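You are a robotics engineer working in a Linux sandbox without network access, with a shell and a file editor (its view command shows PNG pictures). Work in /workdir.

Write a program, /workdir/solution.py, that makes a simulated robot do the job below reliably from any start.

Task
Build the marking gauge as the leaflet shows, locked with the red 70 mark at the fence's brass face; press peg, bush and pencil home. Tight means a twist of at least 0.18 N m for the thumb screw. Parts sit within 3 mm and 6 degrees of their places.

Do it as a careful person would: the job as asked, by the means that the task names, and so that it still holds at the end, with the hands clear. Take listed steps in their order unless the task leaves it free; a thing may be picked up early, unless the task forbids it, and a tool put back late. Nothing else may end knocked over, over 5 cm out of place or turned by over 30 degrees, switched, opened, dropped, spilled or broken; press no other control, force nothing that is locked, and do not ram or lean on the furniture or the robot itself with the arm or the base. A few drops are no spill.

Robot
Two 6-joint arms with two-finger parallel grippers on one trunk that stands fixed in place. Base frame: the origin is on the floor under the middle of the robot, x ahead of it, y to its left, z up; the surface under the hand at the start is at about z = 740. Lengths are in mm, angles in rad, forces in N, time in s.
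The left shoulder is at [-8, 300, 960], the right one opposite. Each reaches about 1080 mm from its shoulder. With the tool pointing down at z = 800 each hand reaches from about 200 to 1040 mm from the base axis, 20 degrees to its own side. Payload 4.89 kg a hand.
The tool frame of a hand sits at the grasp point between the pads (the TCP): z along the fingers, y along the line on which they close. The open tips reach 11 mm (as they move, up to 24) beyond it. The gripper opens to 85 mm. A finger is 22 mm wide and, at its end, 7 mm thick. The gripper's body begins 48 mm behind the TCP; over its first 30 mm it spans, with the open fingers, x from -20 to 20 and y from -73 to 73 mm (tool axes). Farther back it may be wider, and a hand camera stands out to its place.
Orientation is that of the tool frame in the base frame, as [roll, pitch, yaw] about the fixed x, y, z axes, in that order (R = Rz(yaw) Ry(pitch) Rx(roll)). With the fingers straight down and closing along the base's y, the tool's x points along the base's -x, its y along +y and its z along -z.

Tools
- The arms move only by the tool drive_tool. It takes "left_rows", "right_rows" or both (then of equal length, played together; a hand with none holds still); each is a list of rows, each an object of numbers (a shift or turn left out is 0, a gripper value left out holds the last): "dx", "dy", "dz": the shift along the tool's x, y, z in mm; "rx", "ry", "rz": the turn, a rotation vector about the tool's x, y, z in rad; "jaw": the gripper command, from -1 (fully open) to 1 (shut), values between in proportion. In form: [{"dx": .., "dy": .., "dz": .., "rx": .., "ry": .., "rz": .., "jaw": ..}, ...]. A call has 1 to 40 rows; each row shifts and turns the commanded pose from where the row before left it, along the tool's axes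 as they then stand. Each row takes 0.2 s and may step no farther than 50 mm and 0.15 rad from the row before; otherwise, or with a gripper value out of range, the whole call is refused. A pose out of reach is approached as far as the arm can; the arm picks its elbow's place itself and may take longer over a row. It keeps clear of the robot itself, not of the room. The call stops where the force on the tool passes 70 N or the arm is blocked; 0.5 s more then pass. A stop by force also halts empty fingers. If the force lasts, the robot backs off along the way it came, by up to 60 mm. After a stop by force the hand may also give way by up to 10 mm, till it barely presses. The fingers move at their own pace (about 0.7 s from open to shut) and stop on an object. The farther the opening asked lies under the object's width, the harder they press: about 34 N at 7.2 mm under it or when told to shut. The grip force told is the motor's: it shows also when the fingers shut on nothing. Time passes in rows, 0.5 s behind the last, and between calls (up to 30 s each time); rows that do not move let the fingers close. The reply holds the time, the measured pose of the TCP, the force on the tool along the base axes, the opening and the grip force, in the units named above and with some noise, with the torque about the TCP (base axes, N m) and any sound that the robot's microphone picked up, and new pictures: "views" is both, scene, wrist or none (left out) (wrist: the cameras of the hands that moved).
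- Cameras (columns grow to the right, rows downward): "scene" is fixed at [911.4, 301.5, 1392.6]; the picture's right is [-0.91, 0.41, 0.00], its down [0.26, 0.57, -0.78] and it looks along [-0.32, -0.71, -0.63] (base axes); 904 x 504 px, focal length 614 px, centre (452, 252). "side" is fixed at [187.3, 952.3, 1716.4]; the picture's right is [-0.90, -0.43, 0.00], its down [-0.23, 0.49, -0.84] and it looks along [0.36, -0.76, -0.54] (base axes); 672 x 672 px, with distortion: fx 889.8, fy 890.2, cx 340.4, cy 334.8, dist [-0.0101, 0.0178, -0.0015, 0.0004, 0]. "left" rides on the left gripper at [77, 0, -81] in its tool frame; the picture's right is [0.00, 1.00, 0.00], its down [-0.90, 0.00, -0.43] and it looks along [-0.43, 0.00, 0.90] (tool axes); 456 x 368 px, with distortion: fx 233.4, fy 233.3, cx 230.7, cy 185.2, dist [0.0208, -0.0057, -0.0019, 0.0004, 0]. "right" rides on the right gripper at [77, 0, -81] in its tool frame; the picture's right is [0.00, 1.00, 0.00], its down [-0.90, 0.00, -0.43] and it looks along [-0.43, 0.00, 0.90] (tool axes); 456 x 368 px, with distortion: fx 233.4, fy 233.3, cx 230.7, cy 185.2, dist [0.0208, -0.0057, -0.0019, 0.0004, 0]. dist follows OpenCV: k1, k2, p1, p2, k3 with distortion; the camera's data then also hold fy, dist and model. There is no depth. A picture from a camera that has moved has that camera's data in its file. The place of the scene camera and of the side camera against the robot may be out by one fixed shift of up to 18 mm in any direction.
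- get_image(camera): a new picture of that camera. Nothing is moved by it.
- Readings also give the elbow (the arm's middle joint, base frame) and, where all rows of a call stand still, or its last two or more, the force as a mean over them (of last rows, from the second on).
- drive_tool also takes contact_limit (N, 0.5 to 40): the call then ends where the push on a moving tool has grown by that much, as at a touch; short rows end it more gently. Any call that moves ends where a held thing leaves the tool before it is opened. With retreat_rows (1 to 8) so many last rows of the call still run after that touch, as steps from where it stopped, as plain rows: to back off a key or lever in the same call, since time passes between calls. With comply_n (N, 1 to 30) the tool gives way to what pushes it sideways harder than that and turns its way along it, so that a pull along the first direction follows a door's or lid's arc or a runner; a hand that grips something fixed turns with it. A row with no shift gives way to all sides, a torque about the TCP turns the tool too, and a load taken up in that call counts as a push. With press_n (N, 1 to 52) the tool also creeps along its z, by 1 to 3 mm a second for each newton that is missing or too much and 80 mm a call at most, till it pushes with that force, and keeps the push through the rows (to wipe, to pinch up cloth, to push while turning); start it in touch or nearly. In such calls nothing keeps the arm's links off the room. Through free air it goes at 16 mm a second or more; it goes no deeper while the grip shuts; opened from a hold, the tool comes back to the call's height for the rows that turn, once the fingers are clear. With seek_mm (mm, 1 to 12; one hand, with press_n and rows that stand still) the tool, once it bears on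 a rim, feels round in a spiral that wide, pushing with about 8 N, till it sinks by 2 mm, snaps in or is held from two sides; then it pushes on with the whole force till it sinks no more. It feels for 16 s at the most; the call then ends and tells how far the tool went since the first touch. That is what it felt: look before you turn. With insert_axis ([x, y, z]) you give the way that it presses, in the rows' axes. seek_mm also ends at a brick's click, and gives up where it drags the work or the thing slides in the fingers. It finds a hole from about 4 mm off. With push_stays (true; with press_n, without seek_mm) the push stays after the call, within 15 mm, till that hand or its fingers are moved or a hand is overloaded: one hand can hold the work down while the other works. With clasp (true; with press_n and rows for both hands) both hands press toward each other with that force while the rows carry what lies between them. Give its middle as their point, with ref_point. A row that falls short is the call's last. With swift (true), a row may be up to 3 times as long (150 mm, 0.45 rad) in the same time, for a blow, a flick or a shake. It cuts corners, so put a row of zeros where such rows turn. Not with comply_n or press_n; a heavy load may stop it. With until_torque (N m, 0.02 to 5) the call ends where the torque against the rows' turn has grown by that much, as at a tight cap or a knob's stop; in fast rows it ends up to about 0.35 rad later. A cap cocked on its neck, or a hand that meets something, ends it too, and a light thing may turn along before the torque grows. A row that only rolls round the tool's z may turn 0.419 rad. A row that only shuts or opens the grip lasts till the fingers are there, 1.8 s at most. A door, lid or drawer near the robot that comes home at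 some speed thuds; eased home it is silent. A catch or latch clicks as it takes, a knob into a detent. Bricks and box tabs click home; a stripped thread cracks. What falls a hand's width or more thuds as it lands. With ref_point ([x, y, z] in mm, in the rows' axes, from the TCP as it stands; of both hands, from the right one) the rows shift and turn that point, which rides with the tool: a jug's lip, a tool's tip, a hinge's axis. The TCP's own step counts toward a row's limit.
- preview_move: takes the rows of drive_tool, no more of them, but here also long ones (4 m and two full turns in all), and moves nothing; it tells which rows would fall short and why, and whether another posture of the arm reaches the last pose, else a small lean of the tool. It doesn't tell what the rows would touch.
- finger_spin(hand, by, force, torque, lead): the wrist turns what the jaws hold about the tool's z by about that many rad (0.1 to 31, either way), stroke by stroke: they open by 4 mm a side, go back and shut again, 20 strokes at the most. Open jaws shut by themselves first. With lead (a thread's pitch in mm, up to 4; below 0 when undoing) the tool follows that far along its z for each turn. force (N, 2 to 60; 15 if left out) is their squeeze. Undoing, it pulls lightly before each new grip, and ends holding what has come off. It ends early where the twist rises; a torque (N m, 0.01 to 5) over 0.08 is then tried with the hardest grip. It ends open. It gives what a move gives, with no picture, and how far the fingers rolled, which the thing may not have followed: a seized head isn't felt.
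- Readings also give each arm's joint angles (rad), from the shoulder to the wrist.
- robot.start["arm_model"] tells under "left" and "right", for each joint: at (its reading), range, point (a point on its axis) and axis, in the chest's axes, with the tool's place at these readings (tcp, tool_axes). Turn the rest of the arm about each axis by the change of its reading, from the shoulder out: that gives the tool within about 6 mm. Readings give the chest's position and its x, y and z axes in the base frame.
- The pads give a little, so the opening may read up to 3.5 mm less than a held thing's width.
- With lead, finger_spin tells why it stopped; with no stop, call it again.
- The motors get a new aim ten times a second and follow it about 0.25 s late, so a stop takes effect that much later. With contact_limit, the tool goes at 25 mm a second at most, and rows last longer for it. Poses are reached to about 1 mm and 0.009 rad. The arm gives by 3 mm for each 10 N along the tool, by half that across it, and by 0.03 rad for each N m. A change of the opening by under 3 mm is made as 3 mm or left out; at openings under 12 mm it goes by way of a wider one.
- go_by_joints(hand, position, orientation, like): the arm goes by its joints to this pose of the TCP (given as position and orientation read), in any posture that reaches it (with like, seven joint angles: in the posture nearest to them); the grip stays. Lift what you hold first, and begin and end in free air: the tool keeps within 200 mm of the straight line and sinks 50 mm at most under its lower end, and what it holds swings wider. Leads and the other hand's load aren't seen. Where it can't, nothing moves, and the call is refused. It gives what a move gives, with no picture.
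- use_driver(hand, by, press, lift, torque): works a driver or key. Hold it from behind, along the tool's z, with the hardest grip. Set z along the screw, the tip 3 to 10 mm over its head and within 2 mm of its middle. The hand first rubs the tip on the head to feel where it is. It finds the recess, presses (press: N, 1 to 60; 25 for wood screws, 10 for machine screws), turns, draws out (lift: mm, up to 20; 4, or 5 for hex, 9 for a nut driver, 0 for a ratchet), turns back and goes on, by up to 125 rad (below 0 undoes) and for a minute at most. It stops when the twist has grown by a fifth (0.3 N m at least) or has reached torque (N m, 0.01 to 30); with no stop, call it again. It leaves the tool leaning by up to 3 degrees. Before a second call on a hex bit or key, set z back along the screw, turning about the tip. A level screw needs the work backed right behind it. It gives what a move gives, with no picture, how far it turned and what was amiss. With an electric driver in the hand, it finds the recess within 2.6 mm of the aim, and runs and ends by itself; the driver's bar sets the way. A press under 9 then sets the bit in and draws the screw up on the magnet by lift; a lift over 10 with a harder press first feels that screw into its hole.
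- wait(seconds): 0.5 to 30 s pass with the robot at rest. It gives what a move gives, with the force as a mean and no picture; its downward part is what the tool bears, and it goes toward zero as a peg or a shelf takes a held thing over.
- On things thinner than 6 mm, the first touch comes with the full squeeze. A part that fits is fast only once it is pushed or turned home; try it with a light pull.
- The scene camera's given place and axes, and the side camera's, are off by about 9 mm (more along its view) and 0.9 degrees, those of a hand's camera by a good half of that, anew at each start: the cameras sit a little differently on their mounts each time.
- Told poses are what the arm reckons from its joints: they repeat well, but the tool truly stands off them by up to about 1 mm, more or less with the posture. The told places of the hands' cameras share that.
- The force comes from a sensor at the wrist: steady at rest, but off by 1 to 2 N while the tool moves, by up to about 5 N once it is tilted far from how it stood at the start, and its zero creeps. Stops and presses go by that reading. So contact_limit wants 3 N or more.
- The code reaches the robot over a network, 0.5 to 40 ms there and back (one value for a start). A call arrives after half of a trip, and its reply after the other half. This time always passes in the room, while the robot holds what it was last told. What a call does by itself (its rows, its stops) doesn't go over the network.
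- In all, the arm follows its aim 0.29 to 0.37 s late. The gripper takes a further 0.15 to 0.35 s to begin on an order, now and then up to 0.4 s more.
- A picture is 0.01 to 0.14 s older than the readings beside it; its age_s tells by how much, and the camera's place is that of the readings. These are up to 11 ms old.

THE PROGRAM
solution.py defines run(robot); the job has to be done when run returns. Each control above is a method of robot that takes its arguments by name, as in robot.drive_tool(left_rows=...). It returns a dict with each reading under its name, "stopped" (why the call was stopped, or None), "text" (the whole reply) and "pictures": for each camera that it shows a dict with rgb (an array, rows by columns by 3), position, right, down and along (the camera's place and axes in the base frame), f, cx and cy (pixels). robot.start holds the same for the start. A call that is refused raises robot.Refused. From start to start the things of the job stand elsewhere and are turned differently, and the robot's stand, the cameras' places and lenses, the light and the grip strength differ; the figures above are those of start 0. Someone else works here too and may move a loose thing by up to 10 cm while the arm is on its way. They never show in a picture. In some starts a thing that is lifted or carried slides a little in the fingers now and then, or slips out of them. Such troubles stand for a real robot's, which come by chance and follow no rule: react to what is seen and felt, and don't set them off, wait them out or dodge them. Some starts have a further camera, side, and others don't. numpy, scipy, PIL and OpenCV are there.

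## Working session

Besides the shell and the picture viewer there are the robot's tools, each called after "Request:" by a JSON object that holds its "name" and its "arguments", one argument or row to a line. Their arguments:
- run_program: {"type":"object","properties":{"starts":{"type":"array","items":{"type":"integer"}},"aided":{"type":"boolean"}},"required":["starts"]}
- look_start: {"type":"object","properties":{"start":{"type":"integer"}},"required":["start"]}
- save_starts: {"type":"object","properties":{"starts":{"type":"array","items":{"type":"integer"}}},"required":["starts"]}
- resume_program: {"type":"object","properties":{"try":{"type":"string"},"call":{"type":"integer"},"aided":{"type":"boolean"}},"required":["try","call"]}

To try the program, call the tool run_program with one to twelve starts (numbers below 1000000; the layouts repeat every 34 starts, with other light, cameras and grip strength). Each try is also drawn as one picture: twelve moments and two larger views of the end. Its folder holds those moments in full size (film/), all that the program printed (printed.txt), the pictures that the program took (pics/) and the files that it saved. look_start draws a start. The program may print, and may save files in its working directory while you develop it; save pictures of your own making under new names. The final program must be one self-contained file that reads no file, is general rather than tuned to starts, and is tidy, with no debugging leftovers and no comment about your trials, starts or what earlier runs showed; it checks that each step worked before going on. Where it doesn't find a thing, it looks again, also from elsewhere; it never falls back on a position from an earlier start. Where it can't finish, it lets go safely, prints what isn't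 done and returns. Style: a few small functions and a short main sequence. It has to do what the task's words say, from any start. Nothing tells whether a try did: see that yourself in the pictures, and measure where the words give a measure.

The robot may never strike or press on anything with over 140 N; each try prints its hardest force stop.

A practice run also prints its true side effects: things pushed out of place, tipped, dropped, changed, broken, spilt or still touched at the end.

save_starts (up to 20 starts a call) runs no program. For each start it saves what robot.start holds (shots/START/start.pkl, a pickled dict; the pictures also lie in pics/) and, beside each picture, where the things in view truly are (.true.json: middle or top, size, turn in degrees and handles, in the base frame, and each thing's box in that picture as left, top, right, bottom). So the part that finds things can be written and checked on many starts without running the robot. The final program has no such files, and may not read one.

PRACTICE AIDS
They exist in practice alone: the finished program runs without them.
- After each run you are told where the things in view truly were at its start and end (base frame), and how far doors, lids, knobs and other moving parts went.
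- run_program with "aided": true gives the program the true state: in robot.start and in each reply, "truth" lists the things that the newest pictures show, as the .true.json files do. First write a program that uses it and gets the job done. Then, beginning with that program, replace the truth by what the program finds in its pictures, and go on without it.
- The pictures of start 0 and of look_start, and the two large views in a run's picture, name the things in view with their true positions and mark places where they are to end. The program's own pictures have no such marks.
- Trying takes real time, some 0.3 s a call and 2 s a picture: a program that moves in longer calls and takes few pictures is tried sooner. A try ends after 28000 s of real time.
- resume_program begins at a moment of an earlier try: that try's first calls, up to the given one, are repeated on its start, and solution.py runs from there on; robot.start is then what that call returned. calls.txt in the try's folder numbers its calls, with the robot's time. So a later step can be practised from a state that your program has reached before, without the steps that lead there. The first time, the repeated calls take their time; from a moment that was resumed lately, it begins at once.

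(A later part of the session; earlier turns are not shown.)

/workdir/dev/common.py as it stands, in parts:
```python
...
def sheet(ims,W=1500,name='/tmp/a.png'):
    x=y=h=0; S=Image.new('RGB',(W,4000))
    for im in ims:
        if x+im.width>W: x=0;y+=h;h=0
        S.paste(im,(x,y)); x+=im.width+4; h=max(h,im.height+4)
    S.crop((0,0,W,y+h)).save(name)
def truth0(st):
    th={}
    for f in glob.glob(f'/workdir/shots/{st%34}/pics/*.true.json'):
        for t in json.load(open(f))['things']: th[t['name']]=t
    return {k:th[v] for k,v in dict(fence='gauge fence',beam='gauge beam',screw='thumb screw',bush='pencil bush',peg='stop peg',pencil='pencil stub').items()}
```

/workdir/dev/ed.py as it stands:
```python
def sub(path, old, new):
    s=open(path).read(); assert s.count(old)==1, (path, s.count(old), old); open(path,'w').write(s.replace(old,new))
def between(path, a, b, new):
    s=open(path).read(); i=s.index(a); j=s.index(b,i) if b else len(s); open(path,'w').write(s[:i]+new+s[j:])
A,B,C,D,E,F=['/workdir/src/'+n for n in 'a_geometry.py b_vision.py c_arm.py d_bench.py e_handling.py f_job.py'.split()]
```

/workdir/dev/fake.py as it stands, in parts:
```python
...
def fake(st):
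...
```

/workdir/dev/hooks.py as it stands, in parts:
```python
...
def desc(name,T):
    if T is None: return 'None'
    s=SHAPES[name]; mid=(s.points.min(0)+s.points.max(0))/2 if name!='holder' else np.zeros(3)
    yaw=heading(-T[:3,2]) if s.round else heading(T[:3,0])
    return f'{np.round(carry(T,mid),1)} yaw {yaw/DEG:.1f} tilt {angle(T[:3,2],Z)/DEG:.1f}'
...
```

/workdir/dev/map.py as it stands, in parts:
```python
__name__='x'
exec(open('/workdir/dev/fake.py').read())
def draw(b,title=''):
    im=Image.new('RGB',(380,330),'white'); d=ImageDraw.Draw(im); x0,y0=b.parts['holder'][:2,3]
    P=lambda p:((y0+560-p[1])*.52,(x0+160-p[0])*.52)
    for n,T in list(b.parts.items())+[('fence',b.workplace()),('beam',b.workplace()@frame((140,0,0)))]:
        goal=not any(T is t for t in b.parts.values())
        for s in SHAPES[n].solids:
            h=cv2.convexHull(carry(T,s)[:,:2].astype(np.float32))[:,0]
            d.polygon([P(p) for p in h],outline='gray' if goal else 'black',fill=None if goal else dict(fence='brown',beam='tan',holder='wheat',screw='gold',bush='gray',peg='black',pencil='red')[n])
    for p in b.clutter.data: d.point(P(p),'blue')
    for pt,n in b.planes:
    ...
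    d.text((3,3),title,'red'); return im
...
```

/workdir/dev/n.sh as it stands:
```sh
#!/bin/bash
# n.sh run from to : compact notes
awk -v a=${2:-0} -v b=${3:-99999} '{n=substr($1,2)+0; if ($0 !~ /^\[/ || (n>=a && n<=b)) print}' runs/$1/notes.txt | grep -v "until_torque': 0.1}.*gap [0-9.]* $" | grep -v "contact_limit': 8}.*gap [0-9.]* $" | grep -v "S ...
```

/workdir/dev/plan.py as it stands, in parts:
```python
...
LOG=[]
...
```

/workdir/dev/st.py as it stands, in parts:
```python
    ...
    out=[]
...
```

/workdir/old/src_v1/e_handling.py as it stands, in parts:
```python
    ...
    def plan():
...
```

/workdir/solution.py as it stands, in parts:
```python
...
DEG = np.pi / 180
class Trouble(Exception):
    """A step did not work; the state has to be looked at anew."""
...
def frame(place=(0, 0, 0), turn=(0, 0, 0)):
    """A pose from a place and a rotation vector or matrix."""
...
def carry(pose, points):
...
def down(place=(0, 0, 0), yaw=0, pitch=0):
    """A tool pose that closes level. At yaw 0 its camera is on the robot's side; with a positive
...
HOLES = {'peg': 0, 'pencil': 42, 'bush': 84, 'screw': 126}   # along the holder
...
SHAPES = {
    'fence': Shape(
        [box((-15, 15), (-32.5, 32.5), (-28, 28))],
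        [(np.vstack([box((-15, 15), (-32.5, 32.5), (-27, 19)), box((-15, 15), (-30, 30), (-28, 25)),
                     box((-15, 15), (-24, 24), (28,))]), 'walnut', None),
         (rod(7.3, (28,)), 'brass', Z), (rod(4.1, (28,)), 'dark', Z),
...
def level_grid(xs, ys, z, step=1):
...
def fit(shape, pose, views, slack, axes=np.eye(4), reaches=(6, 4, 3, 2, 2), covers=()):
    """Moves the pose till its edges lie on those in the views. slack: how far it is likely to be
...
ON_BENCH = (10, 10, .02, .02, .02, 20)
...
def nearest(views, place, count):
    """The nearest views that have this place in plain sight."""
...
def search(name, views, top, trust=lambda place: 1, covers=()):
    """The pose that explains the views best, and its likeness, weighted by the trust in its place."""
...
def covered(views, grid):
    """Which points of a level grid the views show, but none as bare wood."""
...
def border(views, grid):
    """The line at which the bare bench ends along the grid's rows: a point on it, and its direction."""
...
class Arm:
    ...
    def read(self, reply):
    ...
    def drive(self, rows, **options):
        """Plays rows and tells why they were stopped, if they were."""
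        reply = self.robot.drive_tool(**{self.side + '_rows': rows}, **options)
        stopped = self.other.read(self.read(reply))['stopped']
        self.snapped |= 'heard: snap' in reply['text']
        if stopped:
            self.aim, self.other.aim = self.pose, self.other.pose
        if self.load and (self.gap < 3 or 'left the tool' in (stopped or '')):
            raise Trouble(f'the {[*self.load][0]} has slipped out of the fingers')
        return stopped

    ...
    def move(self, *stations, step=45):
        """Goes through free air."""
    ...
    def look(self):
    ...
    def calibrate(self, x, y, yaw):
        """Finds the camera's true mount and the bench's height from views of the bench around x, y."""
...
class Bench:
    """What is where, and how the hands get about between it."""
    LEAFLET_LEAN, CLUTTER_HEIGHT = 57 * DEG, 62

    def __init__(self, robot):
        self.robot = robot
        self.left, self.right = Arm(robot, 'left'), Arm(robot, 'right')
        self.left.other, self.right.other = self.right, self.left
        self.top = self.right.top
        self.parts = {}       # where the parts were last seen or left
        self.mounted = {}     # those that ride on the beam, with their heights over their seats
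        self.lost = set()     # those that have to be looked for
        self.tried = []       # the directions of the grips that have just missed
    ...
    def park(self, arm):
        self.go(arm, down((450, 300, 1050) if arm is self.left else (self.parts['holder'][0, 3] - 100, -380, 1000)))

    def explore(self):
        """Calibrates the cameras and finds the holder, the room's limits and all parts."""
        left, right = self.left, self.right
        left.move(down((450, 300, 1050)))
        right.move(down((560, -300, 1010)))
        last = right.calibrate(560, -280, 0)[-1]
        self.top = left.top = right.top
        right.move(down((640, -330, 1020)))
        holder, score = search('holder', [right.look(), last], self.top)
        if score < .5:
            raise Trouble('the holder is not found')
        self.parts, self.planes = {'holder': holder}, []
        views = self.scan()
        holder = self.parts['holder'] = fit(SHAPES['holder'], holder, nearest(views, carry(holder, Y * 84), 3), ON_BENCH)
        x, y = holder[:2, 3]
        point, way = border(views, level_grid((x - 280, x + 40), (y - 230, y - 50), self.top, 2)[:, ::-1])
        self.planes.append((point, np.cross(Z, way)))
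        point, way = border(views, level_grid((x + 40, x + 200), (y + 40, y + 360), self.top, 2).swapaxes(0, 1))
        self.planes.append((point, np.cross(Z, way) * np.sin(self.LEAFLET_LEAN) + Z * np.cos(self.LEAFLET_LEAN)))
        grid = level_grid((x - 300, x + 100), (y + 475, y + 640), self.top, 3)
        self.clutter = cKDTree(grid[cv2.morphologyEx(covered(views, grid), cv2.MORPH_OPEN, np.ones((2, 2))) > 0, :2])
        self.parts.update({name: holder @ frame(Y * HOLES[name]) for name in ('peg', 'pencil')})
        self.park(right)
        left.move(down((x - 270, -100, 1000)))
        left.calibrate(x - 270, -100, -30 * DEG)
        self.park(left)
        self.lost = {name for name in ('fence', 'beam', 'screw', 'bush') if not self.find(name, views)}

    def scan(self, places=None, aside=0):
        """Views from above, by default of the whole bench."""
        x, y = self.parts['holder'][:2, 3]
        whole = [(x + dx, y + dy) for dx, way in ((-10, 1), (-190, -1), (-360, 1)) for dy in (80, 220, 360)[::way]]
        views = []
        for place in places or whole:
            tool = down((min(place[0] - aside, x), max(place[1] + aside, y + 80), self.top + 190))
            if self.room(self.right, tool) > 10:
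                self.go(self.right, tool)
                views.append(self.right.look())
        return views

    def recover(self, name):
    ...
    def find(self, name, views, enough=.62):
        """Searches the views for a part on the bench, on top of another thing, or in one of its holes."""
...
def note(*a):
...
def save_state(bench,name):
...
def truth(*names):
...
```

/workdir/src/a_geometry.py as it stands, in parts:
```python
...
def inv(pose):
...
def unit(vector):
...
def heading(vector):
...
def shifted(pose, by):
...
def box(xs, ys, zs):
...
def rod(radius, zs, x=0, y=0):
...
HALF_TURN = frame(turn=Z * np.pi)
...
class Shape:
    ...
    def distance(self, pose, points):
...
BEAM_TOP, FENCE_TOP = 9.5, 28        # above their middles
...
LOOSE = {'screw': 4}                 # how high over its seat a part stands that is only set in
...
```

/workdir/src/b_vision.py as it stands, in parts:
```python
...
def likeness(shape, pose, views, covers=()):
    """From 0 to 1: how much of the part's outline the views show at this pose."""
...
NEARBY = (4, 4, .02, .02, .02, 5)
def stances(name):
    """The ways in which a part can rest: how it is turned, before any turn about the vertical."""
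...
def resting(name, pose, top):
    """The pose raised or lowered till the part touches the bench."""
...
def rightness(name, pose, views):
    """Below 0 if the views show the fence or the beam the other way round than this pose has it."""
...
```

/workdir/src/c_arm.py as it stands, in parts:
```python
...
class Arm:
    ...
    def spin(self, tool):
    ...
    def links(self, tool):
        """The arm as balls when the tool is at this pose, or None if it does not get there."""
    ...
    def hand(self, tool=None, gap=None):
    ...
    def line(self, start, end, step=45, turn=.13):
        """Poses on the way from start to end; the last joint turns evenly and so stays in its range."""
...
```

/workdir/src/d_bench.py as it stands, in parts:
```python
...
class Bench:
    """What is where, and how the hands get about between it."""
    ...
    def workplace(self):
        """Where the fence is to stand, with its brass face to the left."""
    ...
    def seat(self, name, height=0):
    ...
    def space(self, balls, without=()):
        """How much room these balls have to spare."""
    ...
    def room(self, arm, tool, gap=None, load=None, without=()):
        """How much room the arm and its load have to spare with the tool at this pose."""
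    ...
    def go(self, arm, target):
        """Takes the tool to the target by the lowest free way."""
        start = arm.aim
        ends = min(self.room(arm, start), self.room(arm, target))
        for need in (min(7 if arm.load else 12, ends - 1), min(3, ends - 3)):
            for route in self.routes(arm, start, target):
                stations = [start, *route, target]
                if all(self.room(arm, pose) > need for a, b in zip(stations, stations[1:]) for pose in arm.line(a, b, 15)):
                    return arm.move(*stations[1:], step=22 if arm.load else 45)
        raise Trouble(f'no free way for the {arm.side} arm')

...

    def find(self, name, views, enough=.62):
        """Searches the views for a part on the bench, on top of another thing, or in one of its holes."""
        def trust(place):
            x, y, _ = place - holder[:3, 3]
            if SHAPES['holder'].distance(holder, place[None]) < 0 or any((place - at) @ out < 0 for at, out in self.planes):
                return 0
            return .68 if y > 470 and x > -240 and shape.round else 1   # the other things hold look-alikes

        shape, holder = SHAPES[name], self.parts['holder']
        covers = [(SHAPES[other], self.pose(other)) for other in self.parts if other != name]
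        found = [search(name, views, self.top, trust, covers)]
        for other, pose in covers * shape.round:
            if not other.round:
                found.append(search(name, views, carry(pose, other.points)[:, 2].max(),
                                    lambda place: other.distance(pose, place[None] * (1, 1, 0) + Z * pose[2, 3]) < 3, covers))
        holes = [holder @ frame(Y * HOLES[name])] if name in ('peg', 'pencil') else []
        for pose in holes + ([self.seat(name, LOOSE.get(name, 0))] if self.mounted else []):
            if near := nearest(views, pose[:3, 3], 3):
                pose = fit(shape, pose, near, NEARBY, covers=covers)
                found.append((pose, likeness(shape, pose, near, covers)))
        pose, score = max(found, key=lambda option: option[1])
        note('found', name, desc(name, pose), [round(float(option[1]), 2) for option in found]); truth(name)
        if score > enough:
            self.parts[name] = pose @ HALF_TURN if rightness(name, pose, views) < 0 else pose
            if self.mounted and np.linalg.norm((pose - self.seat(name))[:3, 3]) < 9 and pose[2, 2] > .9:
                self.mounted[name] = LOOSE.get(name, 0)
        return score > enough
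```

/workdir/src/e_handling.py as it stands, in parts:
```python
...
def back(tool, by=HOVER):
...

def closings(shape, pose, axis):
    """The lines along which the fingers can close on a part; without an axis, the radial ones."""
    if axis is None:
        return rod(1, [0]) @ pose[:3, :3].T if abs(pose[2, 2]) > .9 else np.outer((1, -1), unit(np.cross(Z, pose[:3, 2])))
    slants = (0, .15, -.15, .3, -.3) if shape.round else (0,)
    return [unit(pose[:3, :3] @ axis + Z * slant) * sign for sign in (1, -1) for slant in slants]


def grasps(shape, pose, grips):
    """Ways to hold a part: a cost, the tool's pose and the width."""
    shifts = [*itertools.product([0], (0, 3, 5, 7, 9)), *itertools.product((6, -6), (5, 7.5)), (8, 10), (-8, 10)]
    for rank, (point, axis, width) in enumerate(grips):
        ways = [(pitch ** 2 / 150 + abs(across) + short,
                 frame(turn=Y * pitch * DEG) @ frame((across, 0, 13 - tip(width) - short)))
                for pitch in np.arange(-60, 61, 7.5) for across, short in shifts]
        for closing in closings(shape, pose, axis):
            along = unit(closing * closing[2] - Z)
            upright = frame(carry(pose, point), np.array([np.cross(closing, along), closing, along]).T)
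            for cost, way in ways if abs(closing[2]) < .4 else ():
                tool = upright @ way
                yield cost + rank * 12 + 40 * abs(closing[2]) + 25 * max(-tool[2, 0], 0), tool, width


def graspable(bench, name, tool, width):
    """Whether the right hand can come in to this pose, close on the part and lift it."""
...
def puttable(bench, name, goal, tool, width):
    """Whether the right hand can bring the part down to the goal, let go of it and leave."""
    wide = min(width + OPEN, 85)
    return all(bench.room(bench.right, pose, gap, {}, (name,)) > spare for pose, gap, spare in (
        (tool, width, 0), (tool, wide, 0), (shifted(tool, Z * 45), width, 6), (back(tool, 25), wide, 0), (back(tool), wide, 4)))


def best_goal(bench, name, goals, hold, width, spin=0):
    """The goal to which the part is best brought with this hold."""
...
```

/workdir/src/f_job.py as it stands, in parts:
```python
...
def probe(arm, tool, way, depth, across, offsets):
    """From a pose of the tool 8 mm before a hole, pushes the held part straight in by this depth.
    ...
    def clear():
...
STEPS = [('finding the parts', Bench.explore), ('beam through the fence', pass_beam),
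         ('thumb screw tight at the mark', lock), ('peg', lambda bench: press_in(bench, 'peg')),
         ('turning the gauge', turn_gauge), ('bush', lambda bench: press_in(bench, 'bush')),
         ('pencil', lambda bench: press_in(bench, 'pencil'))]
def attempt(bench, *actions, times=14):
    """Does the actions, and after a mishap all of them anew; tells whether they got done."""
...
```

Request:
{"name": "run_program", "arguments": {
  "starts": [70,72,75,78],
  "aided": true
}}

```text
start 70: the program ran to its end; ended at 731 s after 461 calls; force stops 0; side effects: none; picture: runs/037_start70/film.png
truly, at the start (base frame, mm): gauge fence middle [795.0, -484.0, 768.0], turned -130.0 degrees; gauge beam middle [571.0, -265.0, 749.0], turned -175.0 degrees; thumb screw middle [724.0, -180.0, 753.0], turned 150.0 degrees; stop peg middle [735.0, -503.0, 775.0], turned -90.0 degrees; pencil bush middle [640.0, -145.0, 750.0], turned 8.0 degrees; pencil stub middle [734.0, -460.0, 786.0], turned -90.0 degrees; orange nail tin middle [600.0, 2.0, 769.0], turned -113.0 degrees; handle knob middle [530.0, 40.0, 751.0], turned -90.0 degrees; yellow nail tin middle [600.0, 80.0, 769.0], turned -130.0 degrees; black nail tin middle [678.0, 2.0, 769.0], turned -79.0 degrees; white nail tin middle [678.0, 80.0, 769.0], turned -96.0 degrees; blue nail tin middle [756.0, 2.0, 769.0], turned -45.0 degrees; red nail tin middle [756.0, 80.0, 769.0], turned -62.0 degrees
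truly, at the end (base frame, mm): gauge fence middle [405.0, -233.0, 768.0], turned -91.0 degrees; gauge beam middle [405.0, -234.0, 767.0], turned -91.0 degrees; thumb screw middle [405.0, -233.0, 797.0], turned -134.0 degrees; stop peg middle [406.0, -149.0, 776.0], turned 18.0 degrees; pencil bush middle [404.0, -319.0, 773.0], turned 105.0 degrees; pencil stub middle [404.0, -319.0, 788.0], turned 16.0 degrees; handle knob middle [530.0, 40.0, 751.0], turned -90.0 degrees; orange nail tin middle [600.0, 2.0, 769.0], turned -113.0 degrees; yellow nail tin middle [600.0, 80.0, 769.0], turned -130.0 degrees; black nail tin middle [678.0, 2.0, 769.0], turned -79.0 degrees; white nail tin middle [678.0, 80.0, 769.0], turned -96.0 degrees; blue nail tin middle [756.0, 2.0, 769.0], turned -45.0 degrees; red nail tin middle [756.0, 80.0, 769.0], turned -62.0 degrees; tote floor middle [610.0, 270.0, 747.0], turned -90.0 degrees
Mishap: the fence has slipped out of the fingers.
Mishap: the fence has slipped out of the fingers.

start 72: the program ran to its end; ended at 681 s after 476 calls; force stops 0; side effects: none; picture: runs/037_start72/film.png
truly, at the start (base frame, mm): gauge fence middle [697.0, -151.0, 768.0], turned 100.0 degrees; gauge beam middle [630.0, -421.0, 749.0], turned -30.0 degrees; thumb screw middle [747.0, -243.0, 753.0], turned -28.0 degrees; stop peg middle [785.0, -503.0, 775.0], turned -90.0 degrees; pencil bush middle [844.0, -250.0, 750.0], turned -80.0 degrees; pencil stub middle [784.0, -461.0, 786.0], turned -90.0 degrees; yellow nail tin middle [650.0, 80.0, 769.0], turned -130.0 degrees; handle knob middle [580.0, 40.0, 751.0], turned -90.0 degrees; orange nail tin middle [650.0, 2.0, 769.0], turned -113.0 degrees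; white nail tin middle [728.0, 80.0, 769.0], turned -96.0 degrees; black nail tin middle [728.0, 2.0, 769.0], turned -79.0 degrees; tote floor middle [660.0, 270.0, 747.0], turned -90.0 degrees; red nail tin middle [806.0, 80.0, 769.0], turned -62.0 degrees; blue nail tin middle [806.0, 2.0, 769.0], turned -45.0 degrees; long divider middle [785.0, 240.0, 764.0], turned -90.0 degrees
truly, at the end (base frame, mm): gauge fence middle [457.0, -232.0, 768.0], turned -90.0 degrees; gauge beam middle [457.0, -233.0, 767.0], turned -90.0 degrees; thumb screw middle [457.0, -232.0, 797.0], turned -166.0 degrees; stop peg middle [457.0, -148.0, 776.0], turned 30.0 degrees; pencil bush middle [457.0, -318.0, 773.0], turned 131.0 degrees; pencil stub middle [457.0, -318.0, 788.0], turned -177.0 degrees; handle knob middle [580.0, 40.0, 751.0], turned -90.0 degrees; orange nail tin middle [650.0, 2.0, 769.0], turned -113.0 degrees; yellow nail tin middle [650.0, 80.0, 769.0], turned -130.0 degrees; black nail tin middle [728.0, 2.0, 769.0], turned -79.0 degrees; white nail tin middle [728.0, 80.0, 769.0], turned -96.0 degrees; blue nail tin middle [806.0, 2.0, 769.0], turned -45.0 degrees; red nail tin middle [806.0, 80.0, 769.0], turned -62.0 degrees; tote floor middle [660.0, 270.0, 747.0], turned -90.0 degrees
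Mishap: the screw does not go into its hole.

start 75: the program ran to its end; ended at 885 s after 603 calls; force stops 0; side effects: none; picture: runs/037_start75/film.png
truly, at the start (base frame, mm): gauge fence middle [610.0, -375.0, 768.0], turned 67.0 degrees; gauge beam middle [767.0, -214.0, 749.0], turned 68.0 degrees; thumb screw middle [672.0, -299.0, 753.0], turned 148.0 degrees; stop peg middle [785.0, -453.0, 775.0], turned -90.0 degrees; pencil bush middle [849.0, -190.0, 750.0], turned -144.0 degrees; pencil stub middle [784.0, -410.0, 786.0], turned -90.0 degrees; orange nail tin middle [650.0, 52.0, 769.0], turned -113.0 degrees; handle knob middle [580.0, 90.0, 751.0], turned -90.0 degrees; yellow nail tin middle [650.0, 130.0, 769.0], turned -130.0 degrees; black nail tin middle [728.0, 52.0, 769.0], turned -79.0 degrees
truly, at the end (base frame, mm): gauge fence middle [455.0, -231.0, 768.0], turned -90.0 degrees; gauge beam middle [455.0, -231.0, 767.0], turned -89.0 degrees; thumb screw middle [455.0, -231.0, 797.0], turned -170.0 degrees; stop peg middle [454.0, -146.0, 776.0], turned 56.0 degrees; pencil bush middle [456.0, -316.0, 773.0], turned -179.0 degrees; pencil stub middle [456.0, -316.0, 788.0], turned 41.0 degrees; handle knob middle [580.0, 90.0, 751.0], turned -90.0 degrees; orange nail tin middle [650.0, 52.0, 769.0], turned -113.0 degrees; yellow nail tin middle [650.0, 130.0, 769.0], turned -130.0 degrees; black nail tin middle [728.0, 52.0, 769.0], turned -79.0 degrees; white nail tin middle [728.0, 130.0, 769.0], turned -96.0 degrees; blue nail tin middle [806.0, 52.0, 769.0], turned -45.0 degrees; red nail tin middle [806.0, 130.0, 769.0], turned -62.0 degrees
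Mishap: the screw does not go into its hole.
Mishap: the peg is not in its hole.
Mishap: the pencil is not in its hole.

start 78: the program ran to its end; ended at 715 s after 492 calls; force stops 0; side effects: none; picture: runs/037_start78/film.png
truly, at the start (base frame, mm): gauge fence middle [592.0, -285.0, 768.0], turned -178.0 degrees; gauge beam middle [721.0, -329.0, 749.0], turned 85.0 degrees; thumb screw middle [643.0, -345.0, 753.0], turned -93.0 degrees; stop peg middle [785.0, -453.0, 775.0], turned -90.0 degrees; pencil bush middle [780.0, -261.0, 750.0], turned -47.0 degrees; pencil stub middle [784.0, -410.0, 786.0], turned -90.0 degrees; orange nail tin middle [650.0, 52.0, 769.0], turned -113.0 degrees; handle knob middle [580.0, 90.0, 751.0], turned -90.0 degrees; yellow nail tin middle [650.0, 130.0, 769.0], turned -130.0 degrees; black nail tin middle [728.0, 52.0, 769.0], turned -79.0 degrees; white nail tin middle [728.0, 130.0, 769.0], turned -96.0 degrees; blue nail tin middle [806.0, 52.0, 769.0], turned -45.0 degrees; red nail tin middle [806.0, 130.0, 769.0], turned -62.0 degrees
truly, at the end (base frame, mm): gauge fence middle [452.0, -231.0, 768.0], turned -90.0 degrees; gauge beam middle [452.0, -232.0, 767.0], turned -90.0 degrees; thumb screw middle [452.0, -231.0, 797.0], turned -45.0 degrees; stop peg middle [452.0, -147.0, 776.0], turned 45.0 degrees; pencil bush middle [453.0, -317.0, 773.0], turned 117.0 degrees; pencil stub middle [453.0, -317.0, 788.0], turned -105.0 degrees; handle knob middle [580.0, 90.0, 751.0], turned -90.0 degrees; orange nail tin middle [650.0, 52.0, 769.0], turned -113.0 degrees; yellow nail tin middle [650.0, 130.0, 769.0], turned -130.0 degrees; black nail tin middle [728.0, 52.0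, 769.0], turned -79.0 degrees; white nail tin middle [728.0, 130.0, 769.0], turned -96.0 degrees; blue nail tin middle [806.0, 52.0, 769.0], turned -45.0 degrees; red nail tin middle [806.0, 130.0, 769.0], turned -62.0 degrees
Mishap: the beam is not in the fingers.
Mishap: the screw does not go into its hole.
```

```bash
cd /workdir && python3 dev/st.py 037; W=170 dev/n.sh 037_start70 68 135 | grep -v "^.[0-9]*. take"; grep -h "DROP" runs/037_*/notes.txt | cut -c1-70 | awk '{printf "%s %s %s %s %s %.0f; ", $5,$6,$7,$8,$9,$NF}'
```

```text
037_start70 | | D D [fence has slipped out of fingers] [fence has slipped out of fingers] beam x2 | D screw x2 x2 x2 x2 x2 x2 x2 x2 x2 T28/0.4 | D peg x-4 seek x6 x6 seek x9 x6 seek t1 P30! | | D bush t-0 P30! | D pencil t1 P30!
037_start72 | | D D beam | D screw x3 x3 x3 x3 x3 x3 x3 x3 x3 x3 x3 x3 x3 x3 x3 [screw does not go into its hole] screw T39/-0.8 | peg t5 P30! | | D bush x3 seek t-3 P30! | pencil t-0 P30!
037_start75 | | D beam | D screw x1 x1 x0 x1 x1 x1 x0 x1 x1 x1 x1 x0 x1 x1 x0 [screw does not go into its hole] screw T33/0.3 | D peg x-1 seek x10 t-5 [peg is not in its hole] peg x3 seek t4 P30! | | D bush t0 P30! | D pencil t-5 [pencil is not in its hole] pencil t1 P30!
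037_start78 | | [beam is not in fingers] D D beam | D screw x1 x2 x2 x2 x1 x2 x2 x2 x2 x2 x2 x2 x2 x2 x2 [screw does not go into its hole] screw T28/-0.6 | peg x3 seek t5 P30! | | D bush x1 seek x8 t-0 P30! | D pencil x-4 x-4 t0 P30!
[72] spot right fence [ 794.6 -484.5 767.8] yaw -129.1 tilt 0 0.88 moved [ 0.7 -0.4 -0. ]
[72] TRUE fence [795, -484, 768] -130 0
[77] gripped right 66 of 65 [-1. 0.4 3.7]
[78] DROP slide fence [ 0.2 0. -7. ] 1.87
[79] right {} [616, -281, 807.3] F [0.4, -0.1, -0.1] gap 15.3 stopped in row 21 (right hand): the held thing left the tool
[79] TROUBLE the fence has slipped out of the fingers
[80] right {cl: 4} [616.8, -281.1, 779.6] F [0, 0.1, 0.4] gap 0 
[80] TROUBLE the fence has slipped out of the fingers
[91] found fence [ 684.7 -293.3 767.8] yaw 172.6 tilt 0 [0.94]
[91] TRUE fence [685, -293, 768] 173 0
[94] spot right fence [ 684.6 -293.1 767.8] yaw 173 tilt 0 0.96 moved [-0.1 0.3 -0. ]
[94] TRUE fence [685, -293, 768] 173 0
[101] gripped right 66 of 65 [0.2 0. 0.6]
[104] right {cl: 4} [404.7, -230.1, 782.8] F [0.2, 0, 0.5] gap 66 stopped in row 11 (right hand): TOUCH
[109] spot right fence [ 404.3 -231.7 767.8] yaw 89.5 tilt 0 0.85 moved [-0.2 -1.7 -0. ]
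[109] TRUE fence [405, -231, 768] 90 0
[120] gripped right 66 of 65 [ 0. 0. -0.1]
[123] spot left beam [404.3 -88.1 749.3] yaw 90.2 tilt 0 0.95 moved [-0.2 1.9 0. ]
[123] TRUE beam [405, -89, 749] 90 0
[131] gripped left 21.9 of 22 [-0.6 -0.8 -0.9]
[133] slot [ 404.8 -231.8 766.7] seen [ 404.7 -231. 766.7] end [ 405.5 -208.5 766.2] seen [ 405.1 -208.9 766.2]
[133] TRUE fence [405, -231, 768] 90 0
[133] TRUE beam [406, -109, 766] 90 0
beam [-1.4 0. -2.8] -0.7450616460179322 -1; fence [ 0.2 0. -7. 2; screw [ 3.5 0. -2. 2; peg [-1.2 0. -5.6] -4.377069730780663 -4; bush [ 1.4 0. -5.4] -1; pencil [-1. 0. -2.1] 0.0455128056351195 0; beam [ 0.8 0. -2. -3; fence [ 1.4 0. -5. -0; screw [ 0.1 0. -2.4] 10; bush [ 0.9 0. -1.9] 2; beam [-1.8 0. -3.9] -0.6529572762620919 -1; screw [ 1.6 0. -4.4] 3; peg [ 1.4 0. -3.4] -10; bush [ 1.4 0. -6.6] 9; pencil [-0.1 0. -3.1] -9.548818390751663 -10; beam [ 1. 0. -6.6] 1; fence [ 1.8 0. -2.3] 0; screw [ 1.3 0. -2.1] 8; bush [ 2.2 0. -4.4] -4; pencil [-0.1 0. -6.1] -4.037260169858932 -4; 
```

```bash
cd /workdir && cat > /tmp/e.py <<'E'
exec(open('dev/ed.py').read())
sub(C,"""        if self.load and (self.gap < 3 or 'left the tool' in (stopped or '')):
""","""        if self.load and (self.gap < 3 or 'left the tool' in (stopped or '')):
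            self.gap = 0
""")
between(D,"    def explore(self):","    def scan(",'''    def explore(self):
        """Calibrates the cameras and finds the holder, the room's limits and all parts."""
        left, right = self.left, self.right
        self.parts, self.planes, self.clutter = {}, [], None
        left.move(down(self.LEFT_REST))
        right.move(down((560, -300, 1010)))
        views = right.calibrate(560, -280, 0)
        self.top = left.top = right.top
        self.find_holder(views[-1:])
        views = self.scan()
        self.find_limits(views)
        self.park(right)
        x = self.parts['holder'][0, 3] - 270
        left.move(down((x, -100, 1000)))
        left.calibrate(x, -100, -30 * DEG)
        self.park(left)
        self.lost = {name for name in ('fence', 'beam', 'screw', 'bush') if not self.find(name, views)}

    def find_holder(self, views):
        for x, y in ((640, -330), (720, -400), (720, -240), (560, -400)):
            self.right.move(down((x, y, 1020)))
            views.append(self.right.look())
            holder, score = search('holder', views, self.top)
            if score > .5:
                self.parts['holder'] = holder
                return
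        raise Trouble('the holder is not found')

    def find_limits(self, views):
        """Measures the holder closely, and the wall, the leaflet and the other things around it."""
        holder = self.parts['holder']
        holder = fit(SHAPES['holder'], holder, nearest(views, carry(holder, Y * HOLES['bush']), 3), ON_BENCH)
        self.parts = {'holder': holder, **{name: holder @ frame(Y * HOLES[name]) for name in ('peg', 'pencil')}}
        x, y = holder[:2, 3]
        point, way = border(views, level_grid((x - 280, x + 40), (y - 230, y - 50), self.top, 2)[:, ::-1])
        self.planes.append((point, np.cross(Z, way)))
        point, way = border(views, level_grid((x + 40, x + 200), (y + 40, y + 360), self.top, 2).swapaxes(0, 1))
        self.planes.append((point, np.cross(Z, way) * np.sin(self.LEAFLET_LEAN) + Z * np.cos(self.LEAFLET_LEAN)))
        grid = level_grid((x - 300, x + 100), (y + 475, y + 640), self.top, 3)
        self.clutter = cKDTree(grid[cv2.morphologyEx(covered(views, grid), cv2.MORPH_OPEN, np.ones((2, 2))) > 0, :2])

''')
sub(D,"    LEAFLET_LEAN, CLUTTER_HEIGHT = 57 * DEG, 62\n","    LEAFLET_LEAN, CLUTTER_HEIGHT = 57 * DEG, 62\n    LEFT_REST = (450, 300, 1050)\n")
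sub(D,"down((450, 300, 1050) if arm is self.left","down(self.LEFT_REST if arm is self.left")
E
python3 /tmp/e.py; cat > dev/final.py <<'E'
import glob,re,ast
out=[]
for l in ''.join(open(f).read() for f in sorted(glob.glob('/workdir/src/*.py'))).split('\n'):
    s=l.strip()
    if s.startswith(('note(','truth(','save_state(')) or "note('over hole'" in s: continue
    out.append(l)
t='\n'.join(out); ast.parse(t)
assert not re.search(r'\b(note|truth|desc|save_state)\(',t)
open('/workdir/solution.py','w').write(t)
for i,l in enumerate(out):
    if len(l)>120: print(i+1,len(l),l.strip())
print(len(out),'lines')
E
python3 dev/final.py; python3 -m pyflakes solution.py 2>&1 | head
```

```text
747 123 if all(self.room(arm, pose) > need for a, b in zip(stations, stations[1:]) for pose in arm.line(a, b, 15)):
820 124 if SHAPES['holder'].distance(holder, place[None]) < 0 or any((place - at) @ out < 0 for at, out in self.planes):
830 126 lambda place: other.distance(pose, place[None] * (1, 1, 0) + Z * pose[2, 3]) < 3, covers))
857 122 return rod(1, [0]) @ pose[:3, :3].T if abs(pose[2, 2]) > .9 else np.outer((1, -1), unit(np.cross(Z, pose[:3, 2])))
888 128 (tool, width, 0), (tool, wide, 0), (shifted(tool, Z * 45), width, 6), (back(tool, 25), wide, 0), (back(tool), wide, 4)))
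932 122 for dx, y, yaw in itertools.product((-160, -110, -200), (-300, -250, -350, -200, -400), (135, 225, 90, 270, 45, 315)):
1172 128 probe(arm, tool, -Z, mouth - stop, unit(np.cross(Z, tool[:3, 1])), itertools.product((0, 1.9, -1.9, 3.8, -3.8), (0, 2, -2)))
1355 lines
python3.13: No module named pyflakes
```

```bash
cd /workdir && cat > /tmp/e.py <<'E'
exec(open('dev/ed.py').read())
sub(D,"""                stations = [start, *route, target]
                if all(self.room(arm, pose) > need for a, b in zip(stations, stations[1:]) for pose in arm.line(a, b, 15)):
                    return arm.move(*stations[1:], step=22 if arm.load else 45)
""","""                legs = zip([start, *route], [*route, target])
                if all(self.room(arm, pose) > need for a, b in legs for pose in arm.line(a, b, 15)):
                    return arm.move(*route, target, step=22 if arm.load else 45)
""")
between(D,"    def find(self","",'''    def trust(self, name, place):
        """How far a sighting of a part on the bench at this place is to be believed."""
        holder = self.parts['holder']
        if SHAPES['holder'].distance(holder, place[None]) < 0 or any((place - at) @ out < 0 for at, out in self.planes):
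            return 0
        x, y, _ = place - holder[:3, 3]
        return .68 if y > 470 and x > -240 and SHAPES[name].round else 1   # the other things hold look-alikes

    def find(self, name, views, enough=.62):
        """Searches the views for a part on the bench, on top of another thing, or in one of its holes."""
        def on_top(place):
            return other.distance(pose, np.r_[place[:2], pose[2, 3]][None]) < 3

        shape, covers = SHAPES[name], [(SHAPES[other], self.pose(other)) for other in self.parts if other != name]
        found = [search(name, views, self.top, functools.partial(self.trust, name), covers)]
        for other, pose in covers:
            if shape.round and not other.round:
                found.append(search(name, views, carry(pose, other.points)[:, 2].max(), on_top, covers))
        holes = [self.parts['holder'] @ frame(Y * HOLES[name])] if name in ('peg', 'pencil') else []
        for pose in holes + ([self.seat(name, LOOSE.get(name, 0))] if self.mounted else []):
            if near := nearest(views, pose[:3, 3], 3):
                pose = fit(shape, pose, near, NEARBY, covers=covers)
                found.append((pose, likeness(shape, pose, near, covers)))
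        pose, score = max(found, key=lambda option: option[1])
        note('found', name, desc(name, pose), [round(float(option[1]), 2) for option in found]); truth(name)
        if score > enough:
            self.parts[name] = pose @ HALF_TURN if rightness(name, pose, views) < 0 else pose
            if self.mounted and np.linalg.norm((pose - self.seat(name))[:3, 3]) < 9 and pose[2, 2] > .9:
                self.mounted[name] = LOOSE.get(name, 0)
        return score > enough
''')
sub(E,"""    if axis is None:
        return rod(1, [0]) @ pose[:3, :3].T if abs(pose[2, 2]) > .9 else np.outer((1, -1), unit(np.cross(Z, pose[:3, 2])))
""","""    if axis is None and abs(pose[2, 2]) > .9:
        return rod(1, [0]) @ pose[:3, :3].T
    if axis is None:
        return np.outer((1, -1), unit(np.cross(Z, pose[:3, 2])))
""")
sub(E,"""    return all(bench.room(bench.right, pose, gap, {}, (name,)) > spare for pose, gap, spare in (
        (tool, width, 0), (tool, wide, 0), (shifted(tool, Z * 45), width, 6), (back(tool, 25), wide, 0), (back(tool), wide, 4)))
""","""    stages = [(tool, width, 0), (tool, wide, 0), (shifted(tool, Z * 45), width, 6),
              (back(tool, 25), wide, 0), (back(tool), wide, 4)]
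    return all(bench.room(bench.right, pose, gap, {}, (name,)) > spare for pose, gap, spare in stages)
""")
sub(E,"""    for dx, y, yaw in itertools.product((-160, -110, -200), (-300, -250, -350, -200, -400), (135, 225, 90, 270, 45, 315)):
""","""    for dx, y, yaw in box((-160, -110, -200), (-300, -250, -350, -200, -400), (135, 225, 90, 270, 45, 315)):
""")
sub(F,"""    probe(arm, tool, -Z, mouth - stop, unit(np.cross(Z, tool[:3, 1])), itertools.product((0, 1.9, -1.9, 3.8, -3.8), (0, 2, -2)))
""","""    offsets = itertools.product((0, 1.9, -1.9, 3.8, -3.8), (0, 2, -2))
    probe(arm, tool, -Z, mouth - stop, unit(np.cross(Z, tool[:3, 1])), offsets)
""")
E
python3 /tmp/e.py; python3 dev/final.py
cat > /tmp/t.py <<'E'
__name__='x'
exec(open('/workdir/dev/fake.py').read())
for n in ('fence','beam','screw','bush'):
    a=np.array([np.subtract(truth0(s)[n]['centre'],truth0(s)['peg']['centre']) for s in range(34)]); ab=np.array([truth0(s)[n]['centre'] for s in range(34)])
    print(n,a.min(0),a.max(0),ab.min(0),ab.max(0),sorted({round(truth0(s)[n]['tilt']) for s in range(34)}))
print(sorted({tuple(truth0(s)['peg']['centre'][:2]) for s in range(34)}))
E
python3 /tmp/t.py
```

```text
1362 lines
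fence [-246.  -61.   -7.] [ 65. 379.  -7.] [ 513. -564.  768.] [ 850. -130.  768.] [0]
beam [-206.    2.  -26.] [ 52. 418. -26.] [ 555. -523.  749.] [879. -61. 749.] [0]
screw [-216.  -89.  -22.] [ 65. 395. -22.] [ 524. -642.  753.] [910. -58. 753.] [90]
bush [-204.  -34.  -26.] [ 86. 393.  -7.] [ 581. -571.  749.] [871. -96. 768.] [72, 80, 81, 82, 180]
[(735.0, -603.0), (735.0, -553.0), (735.0, -503.0), (735.0, -453.0), (785.0, -553.0), (785.0, -503.0), (785.0, -453.0), (835.0, -503.0), (835.0, -453.0), (885.0, -453.0)]
```

```bash
cd /workdir && cat > dev/plan3.py <<'E'
# random layouts
__name__='x'
ARGS=__import__('sys').argv[1:]; __import__('sys').argv[1:]=[]
exec(open('/workdir/dev/plan.py').read())
exec(open('/workdir/dev/map.py').read().split("exec(open('/workdir/dev/fake.py').read())")[1].split('if len(sys.argv)')[0])
def rand(seed):
    g=np.random.default_rng(seed); b=fake(int(g.integers(34))); x,y=b.parts['holder'][:2,3]
    for n in ('fence','beam','screw','bush'): del b.parts[n]
    for n in ('beam','fence','screw','bush'):
        while True:
            p=np.array([x+g.uniform(-250,70),y+g.uniform(-70,420),0]); T=resting(n,frame(p,Z*g.uniform(0,6.3))@stances(n)[0],740.)
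            sk=carry(T,SHAPES[n].skin)
            if p[0]>510 and sk[:,0].max()<x+100 and sk[:,1].min()>y-110 and b.space(np.c_[sk,np.zeros(len(sk))],('bench',))>1.5: break
        b.parts[n]=T
    return b
Bench.recover=lambda s,n:s.lost.discard(n)
def print(*a,**k):
    if not str(a[0]).startswith('Mishap'): __builtins__.print(*a,**k)
bad=[]
for seed in (range(int(ARGS[0]),int(ARGS[1])) if len(ARGS)==2 else map(int,ARGS[1:])):
    b=rand(seed); im=draw(b,str(seed)); b.robot.Refused=Trouble; LOG.clear(); t0=time.time()
    b.right.pose=b.right.aim=down((b.parts['holder'][0,3]-100,-380,1000))
    ok=all(attempt(b,tidy,step,times=3) for _,step in STEPS[1:])
    if not ok or any('TROUBLE' in l for l in LOG): print(seed,'ok' if ok else 'FAIL',' '.join(LOG)[:330],f'cpu {time.time()-t0:.0f}',flush=True)
    if not ok: bad.append(im); sheet(bad,1540)
print('done',len(bad))
E
export OMP_NUM_THREADS=1; timeout 575 python3 dev/plan3.py 0 70
```

```text
0 FAIL TROUBLE the beam is not found where it can be gripped TROUBLE the beam is not found where it can be gripped TROUBLE the beam is not found where it can be gripped cpu 31
22 FAIL TROUBLE the beam is not found where it can be gripped TROUBLE the beam is not found where it can be gripped TROUBLE the beam is not found where it can be gripped cpu 23
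done 2
```

View /tmp/a.png

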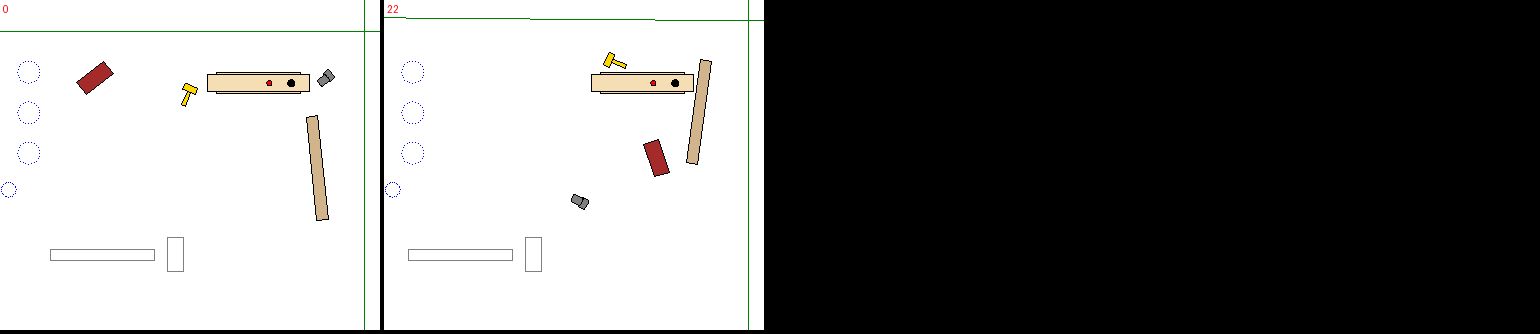

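```bash
cd /workdir && export OMP_NUM_THREADS=1; cp /tmp/a.png /tmp/a1.png; timeout 575 python3 dev/plan3.py 70 150
```

```text
97 ok bush(0,21) fence(0,65) TROUBLE the place for the fence was taken beam(0,22) fence(0,65) fence(0,65) beam(52,22) screw(15,40) screw(38,26) peg(15,14) bush(38,21) pencil(8,10) cpu 7
101 ok beam(23,22) fence(0,65) fence(0,65) beam(52,22) screw(30,26) peg(15,14) TROUBLE the bush is not found where it can be gripped bush(8,21) bush(30,21) pencil(8,10) cpu 31
102 ok beam(0,22) fence(0,65) fence(0,65) beam(52,22) screw(15,7.5) TROUBLE no free way for the right arm screw(15,7.5) TROUBLE no free way for the right arm screw(22,40) screw(30,26) peg(15,14) bush(0,21) bush(38,21) pencil(8,10) cpu 11
done 0
```

```bash
cd /workdir && cat > /tmp/e.py <<'E'
exec(open('dev/ed.py').read())
sub(E,"""    slants = (0, .15, -.15, .3, -.3) if shape.round else (0,)
    return [unit(pose[:3, :3] @ axis + Z * slant) * sign for sign in (1, -1) for slant in slants]
""","""    return [unit(pose[:3, :3] @ axis + Z * slant) * sign for sign in (1, -1) for slant in (0, .15, -.15, .3, -.3)]
""")
sub(E,"def closings(shape, pose, axis):","def closings(pose, axis):")
sub(E,"""        for closing in closings(shape, pose, axis):
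            along = unit(closing * closing[2] - Z)
""","""        for closing in closings(pose, axis):
            along, slant = unit(closing * closing[2] - Z), abs(closing[2]) * (40 if shape.round else 800)
""")
sub(E,"yield cost + rank * 12 + 40 * abs(closing[2]) + 25","yield cost + rank * 12 + slant + 25")
E
python3 /tmp/e.py; export OMP_NUM_THREADS=1; sed -i 's/if not ok or any/if len(ARGS)>2 or not ok or any/' dev/plan3.py; timeout 200 python3 dev/plan3.py x 0 22; timeout 370 python3 dev/plan.py | cut -c1-150
```

```text
0 FAIL TROUBLE the beam is not found where it can be gripped TROUBLE the beam is not found where it can be gripped TROUBLE the beam is not found where it can be gripped cpu 132
0 beam(0,22) fence(23,30) fence(0,65) beam(52,22) screw(30,26) peg(15,14) bush(37,21) pencil(8,10) rows 284s cpu 5s
1 beam(15,22) fence(0,65) fence(0,65) beam(52,22) screw(30,26) peg(8,14) bush(37,21) pencil(0,10) rows 286s cpu 8s
2 beam(0,22) fence(7,65) fence(0,65) beam(52,22) screw(38,26) peg(15,14) bush(0,21) bush(30,21) pencil(0,10) rows 306s cpu 5s
3 bush(8,21) beam(0,22) fence(0,65) fence(0,65) beam(52,22) screw(30,26) peg(15,14) bush(38,21) pencil(0,10) rows 312s cpu 4s
4 beam(0,22) fence(0,65) fence(0,65) beam(52,22) screw(30,26) peg(15,14) bush(37,21) pencil(8,10) rows 278s cpu 4s
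5 beam(0,22) fence(0,65) fence(0,65) beam(52,22) screw(30,26) peg(15,14) bush(52,15) bush(30,21) pencil(8,10) rows 302s cpu 21s
6 beam(0,22) fence(30,65) fence(0,65) beam(52,22) screw(38,26) peg(15,14) bush(37,21) pencil(0,10) rows 293s cpu 6s
7 beam(0,22) fence(0,65) fence(0,65) beam(52,22) screw(30,26) peg(15,14) bush(0,21) bush(38,21) pencil(8,10) rows 283s cpu 4s
8 beam(30,22) fence(23,30) fence(0,65) beam(52,22) screw(30,26) peg(15,14) bush(0,21) bush(38,21) pencil(8,10) rows 300s cpu 12s
9 beam(0,22) fence(0,65) fence(0,65) beam(52,22) screw(45,26) peg(15,14) bush(23,21) pencil(8,10) rows 273s cpu 4s
10 beam(0,22) fence(0,65) fence(0,65) beam(52,22) screw(45,26) peg(15,14) bush(37,21) pencil(8,10) rows 283s cpu 4s
11 beam(0,22) fence(0,65) fence(0,65) beam(52,22) screw(45,26) peg(8,14) bush(37,21) pencil(0,10) rows 285s cpu 3s
12 beam(0,22) fence(0,65) fence(0,65) beam(52,22) screw(45,26) peg(8,14) bush(0,21) bush(38,21) pencil(0,10) rows 295s cpu 4s
13 beam(0,22) fence(0,65) fence(0,65) beam(52,22) screw(0,26) screw(45,26) peg(15,14) bush(37,21) pencil(0,10) rows 306s cpu 5s
14 beam(0,22) fence(8,65) fence(0,65) beam(52,22) screw(45,26) peg(15,14) bush(0,21) bush(38,21) pencil(8,10) rows 287s cpu 5s
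15 fence(0,65) beam(0,22) fence(0,65) beam(52,22) screw(0,26) screw(45,26) peg(15,14) bush(0,21) bush(23,21) pencil(8,10) rows 302s cpu 6s
16 beam(0,22) fence(0,65) fence(0,65) beam(52,22) screw(45,26) peg(15,14) bush(38,21) pencil(8,10) rows 270s cpu 4s
17 beam(0,22) fence(0,65) fence(0,65) beam(52,22) screw(0,26) screw(38,26) peg(15,14) bush(37,21) pencil(8,10) rows 292s cpu 7s
18 beam(0,22) fence(0,65) fence(0,65) beam(52,22) screw(0,26) screw(45,26) peg(8,14) bush(30,21) pencil(0,10) rows 301s cpu 5s
19 beam(0,22) fence(0,65) fence(0,65) beam(52,22) screw(45,26) peg(15,14) bush(37,21) pencil(0,10) rows 281s cpu 4s
20 beam(0,22) fence(0,65) fence(0,65) beam(52,22) screw(30,26) screw(45,26) peg(15,14) bush(37,21) pencil(0,10) rows 307s cpu 6s
21 beam(8,22) fence(0,65) fence(0,65) beam(52,22) screw(30,26) peg(15,14) bush(0,21) bush(30,21) pencil(8,10) rows 306s cpu 6s
22 beam(0,22) fence(0,65) fence(0,65) beam(52,22) screw(45,26) peg(15,14) bush(0,21) bush(38,21) pencil(8,10) rows 285s cpu 5s
23 beam(0,22) fence(0,65) fence(0,65) beam(52,22) screw(15,26) screw(45,26) peg(15,14) bush(30,21) pencil(8,10) rows 296s cpu 6s
24 beam(0,22) fence(0,65) fence(0,65) beam(52,22) screw(45,26) peg(8,14) bush(37,21) pencil(0,10) rows 278s cpu 3s
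25 beam(0,22) fence(0,65) fence(0,65) beam(52,22) screw(38,26) peg(15,14) bush(37,21) pencil(8,10) rows 276s cpu 3s
26 beam(0,22) fence(0,65) fence(0,65) beam(52,22) screw(30,26) peg(15,14) bush(23,21) pencil(8,10) rows 274s cpu 4s
27 beam(0,22) fence(0,65) fence(0,65) beam(52,22) screw(38,26) peg(15,14) bush(22,21) pencil(8,10) rows 287s cpu 12s
28 beam(0,22) fence(0,65) fence(0,65) beam(52,22) screw(0,26) screw(45,26) peg(15,14) bush(38,21) pencil(8,10) rows 293s cpu 5s
29 beam(0,22) fence(0,65) fence(0,65) beam(52,22) screw(38,40) screw(45,26) peg(8,14) bush(37,21) pencil(0,10) rows 309s cpu 5s
30 beam(0,22) fence(8,30) fence(0,65) beam(52,22) screw(30,26) peg(15,14) bush(37,21) pencil(8,10) rows 280s cpu 4s
31 fence(0,65) beam(0,22) fence(0,65) beam(52,22) screw(30,26) peg(8,14) bush(37,21) pencil(0,10) rows 273s cpu 21s
32 beam(0,22) fence(0,65) fence(0,65) beam(52,22) screw(0,26) screw(30,26) peg(15,14) bush(0,21) bush(30,21) pencil(0,10) rows 318s cpu 6s
33 beam(0,22) fence(0,65) fence(0,65) beam(52,22) screw(45,26) peg(8,14) bush(17,29) bush(38,21) pencil(0,10) rows 306s cpu 10s
```

```bash
cd /workdir && cat > /tmp/t.py <<'E'
src=open('/workdir/dev/plan3.py').read().split('bad=[]')[0]
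exec(src)
b=rand(0); T=b.parts['beam']; print(T[:3,3],heading(T[:3,0])/DEG,b.parts['holder'][:3,3],b.planes[0])
arm=b.right; best=[]
goal=b.workplace()@frame((140,0,BEAM_TOP-FENCE_TOP))
for cost,tool,w in grasps(SHAPES['beam'],T,SHAPES['beam'].grips[:3]):
    L=arm.links(tool)
    if L is None: continue
    best.append((round(b.space(L),1),round(b.space(arm.hand(tool,36),('beam',)),1),round(cost),tool[:3,2]*10,tool[:3,0]*10,round(arm.spin(tool),1),tool))
best.sort(key=lambda t:-min(t[0],t[1]+20))
for t in best[:400:40]: print(t[:-1],graspable(b,'beam',t[-1],22),best_goal(b,'beam',[goal],inv(T)@t[-1],22) is not None)
E
python3 /tmp/t.py
```

```text
[ 621.3 -502.9  749.5] 5.96587169502569 [ 785. -453.  776.] (array([ 785., -594.,  740.]), array([0., 1., 0.]))
(np.float64(-10.4), np.float64(-2.3), 260, array([-1. , -3. , -9.5]), array([-9.9, -0.7,  1.3]), np.float64(-0.3)) False False
(np.float64(-11.6), np.float64(-6.8), 256, array([-1. , -3. , -9.5]), array([ 9.9,  0.7, -1.3]), np.float64(2.8)) False False
(np.float64(-12.2), np.float64(-5.2), 247, array([ 0.3, -2.9, -9.6]), array([-9.9, -1. ,  0. ]), np.float64(-0.4)) False False
(np.float64(-12.6), np.float64(-2.8), 267, array([ 0.3, -2.9, -9.6]), array([9.9, 1. , 0. ]), np.float64(2.7)) False False
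(np.float64(-13.1), np.float64(-6.1), 259, array([-1. , -3. , -9.5]), array([-9.9, -0.7,  1.3]), np.float64(-0.3)) False False
(np.float64(-13.5), np.float64(-8.0), 257, array([-1. , -3. , -9.5]), array([-9.9, -0.7,  1.3]), np.float64(-0.3)) False False
(np.float64(-14.1), np.float64(-6.1), 259, array([ 1.6, -2.7, -9.5]), array([9.8, 1.4, 1.3]), np.float64(2.7)) False False
(np.float64(-14.9), np.float64(-5.5), 244, array([-3.5, -3. , -8.8]), array([-9.3,  0.1,  3.7]), np.float64(-0.2)) False False
(np.float64(-15.7), np.float64(-3.2), 240, array([ 2.9, -2.5, -9.3]), array([9.5, 1.7, 2.5]), np.float64(2.7)) False False
(np.float64(-16.4), np.float64(-12.1), 242, array([-3.5, -3. , -8.8]), array([ 9.3, -0.1, -3.7]), np.float64(2.9)) False False
```

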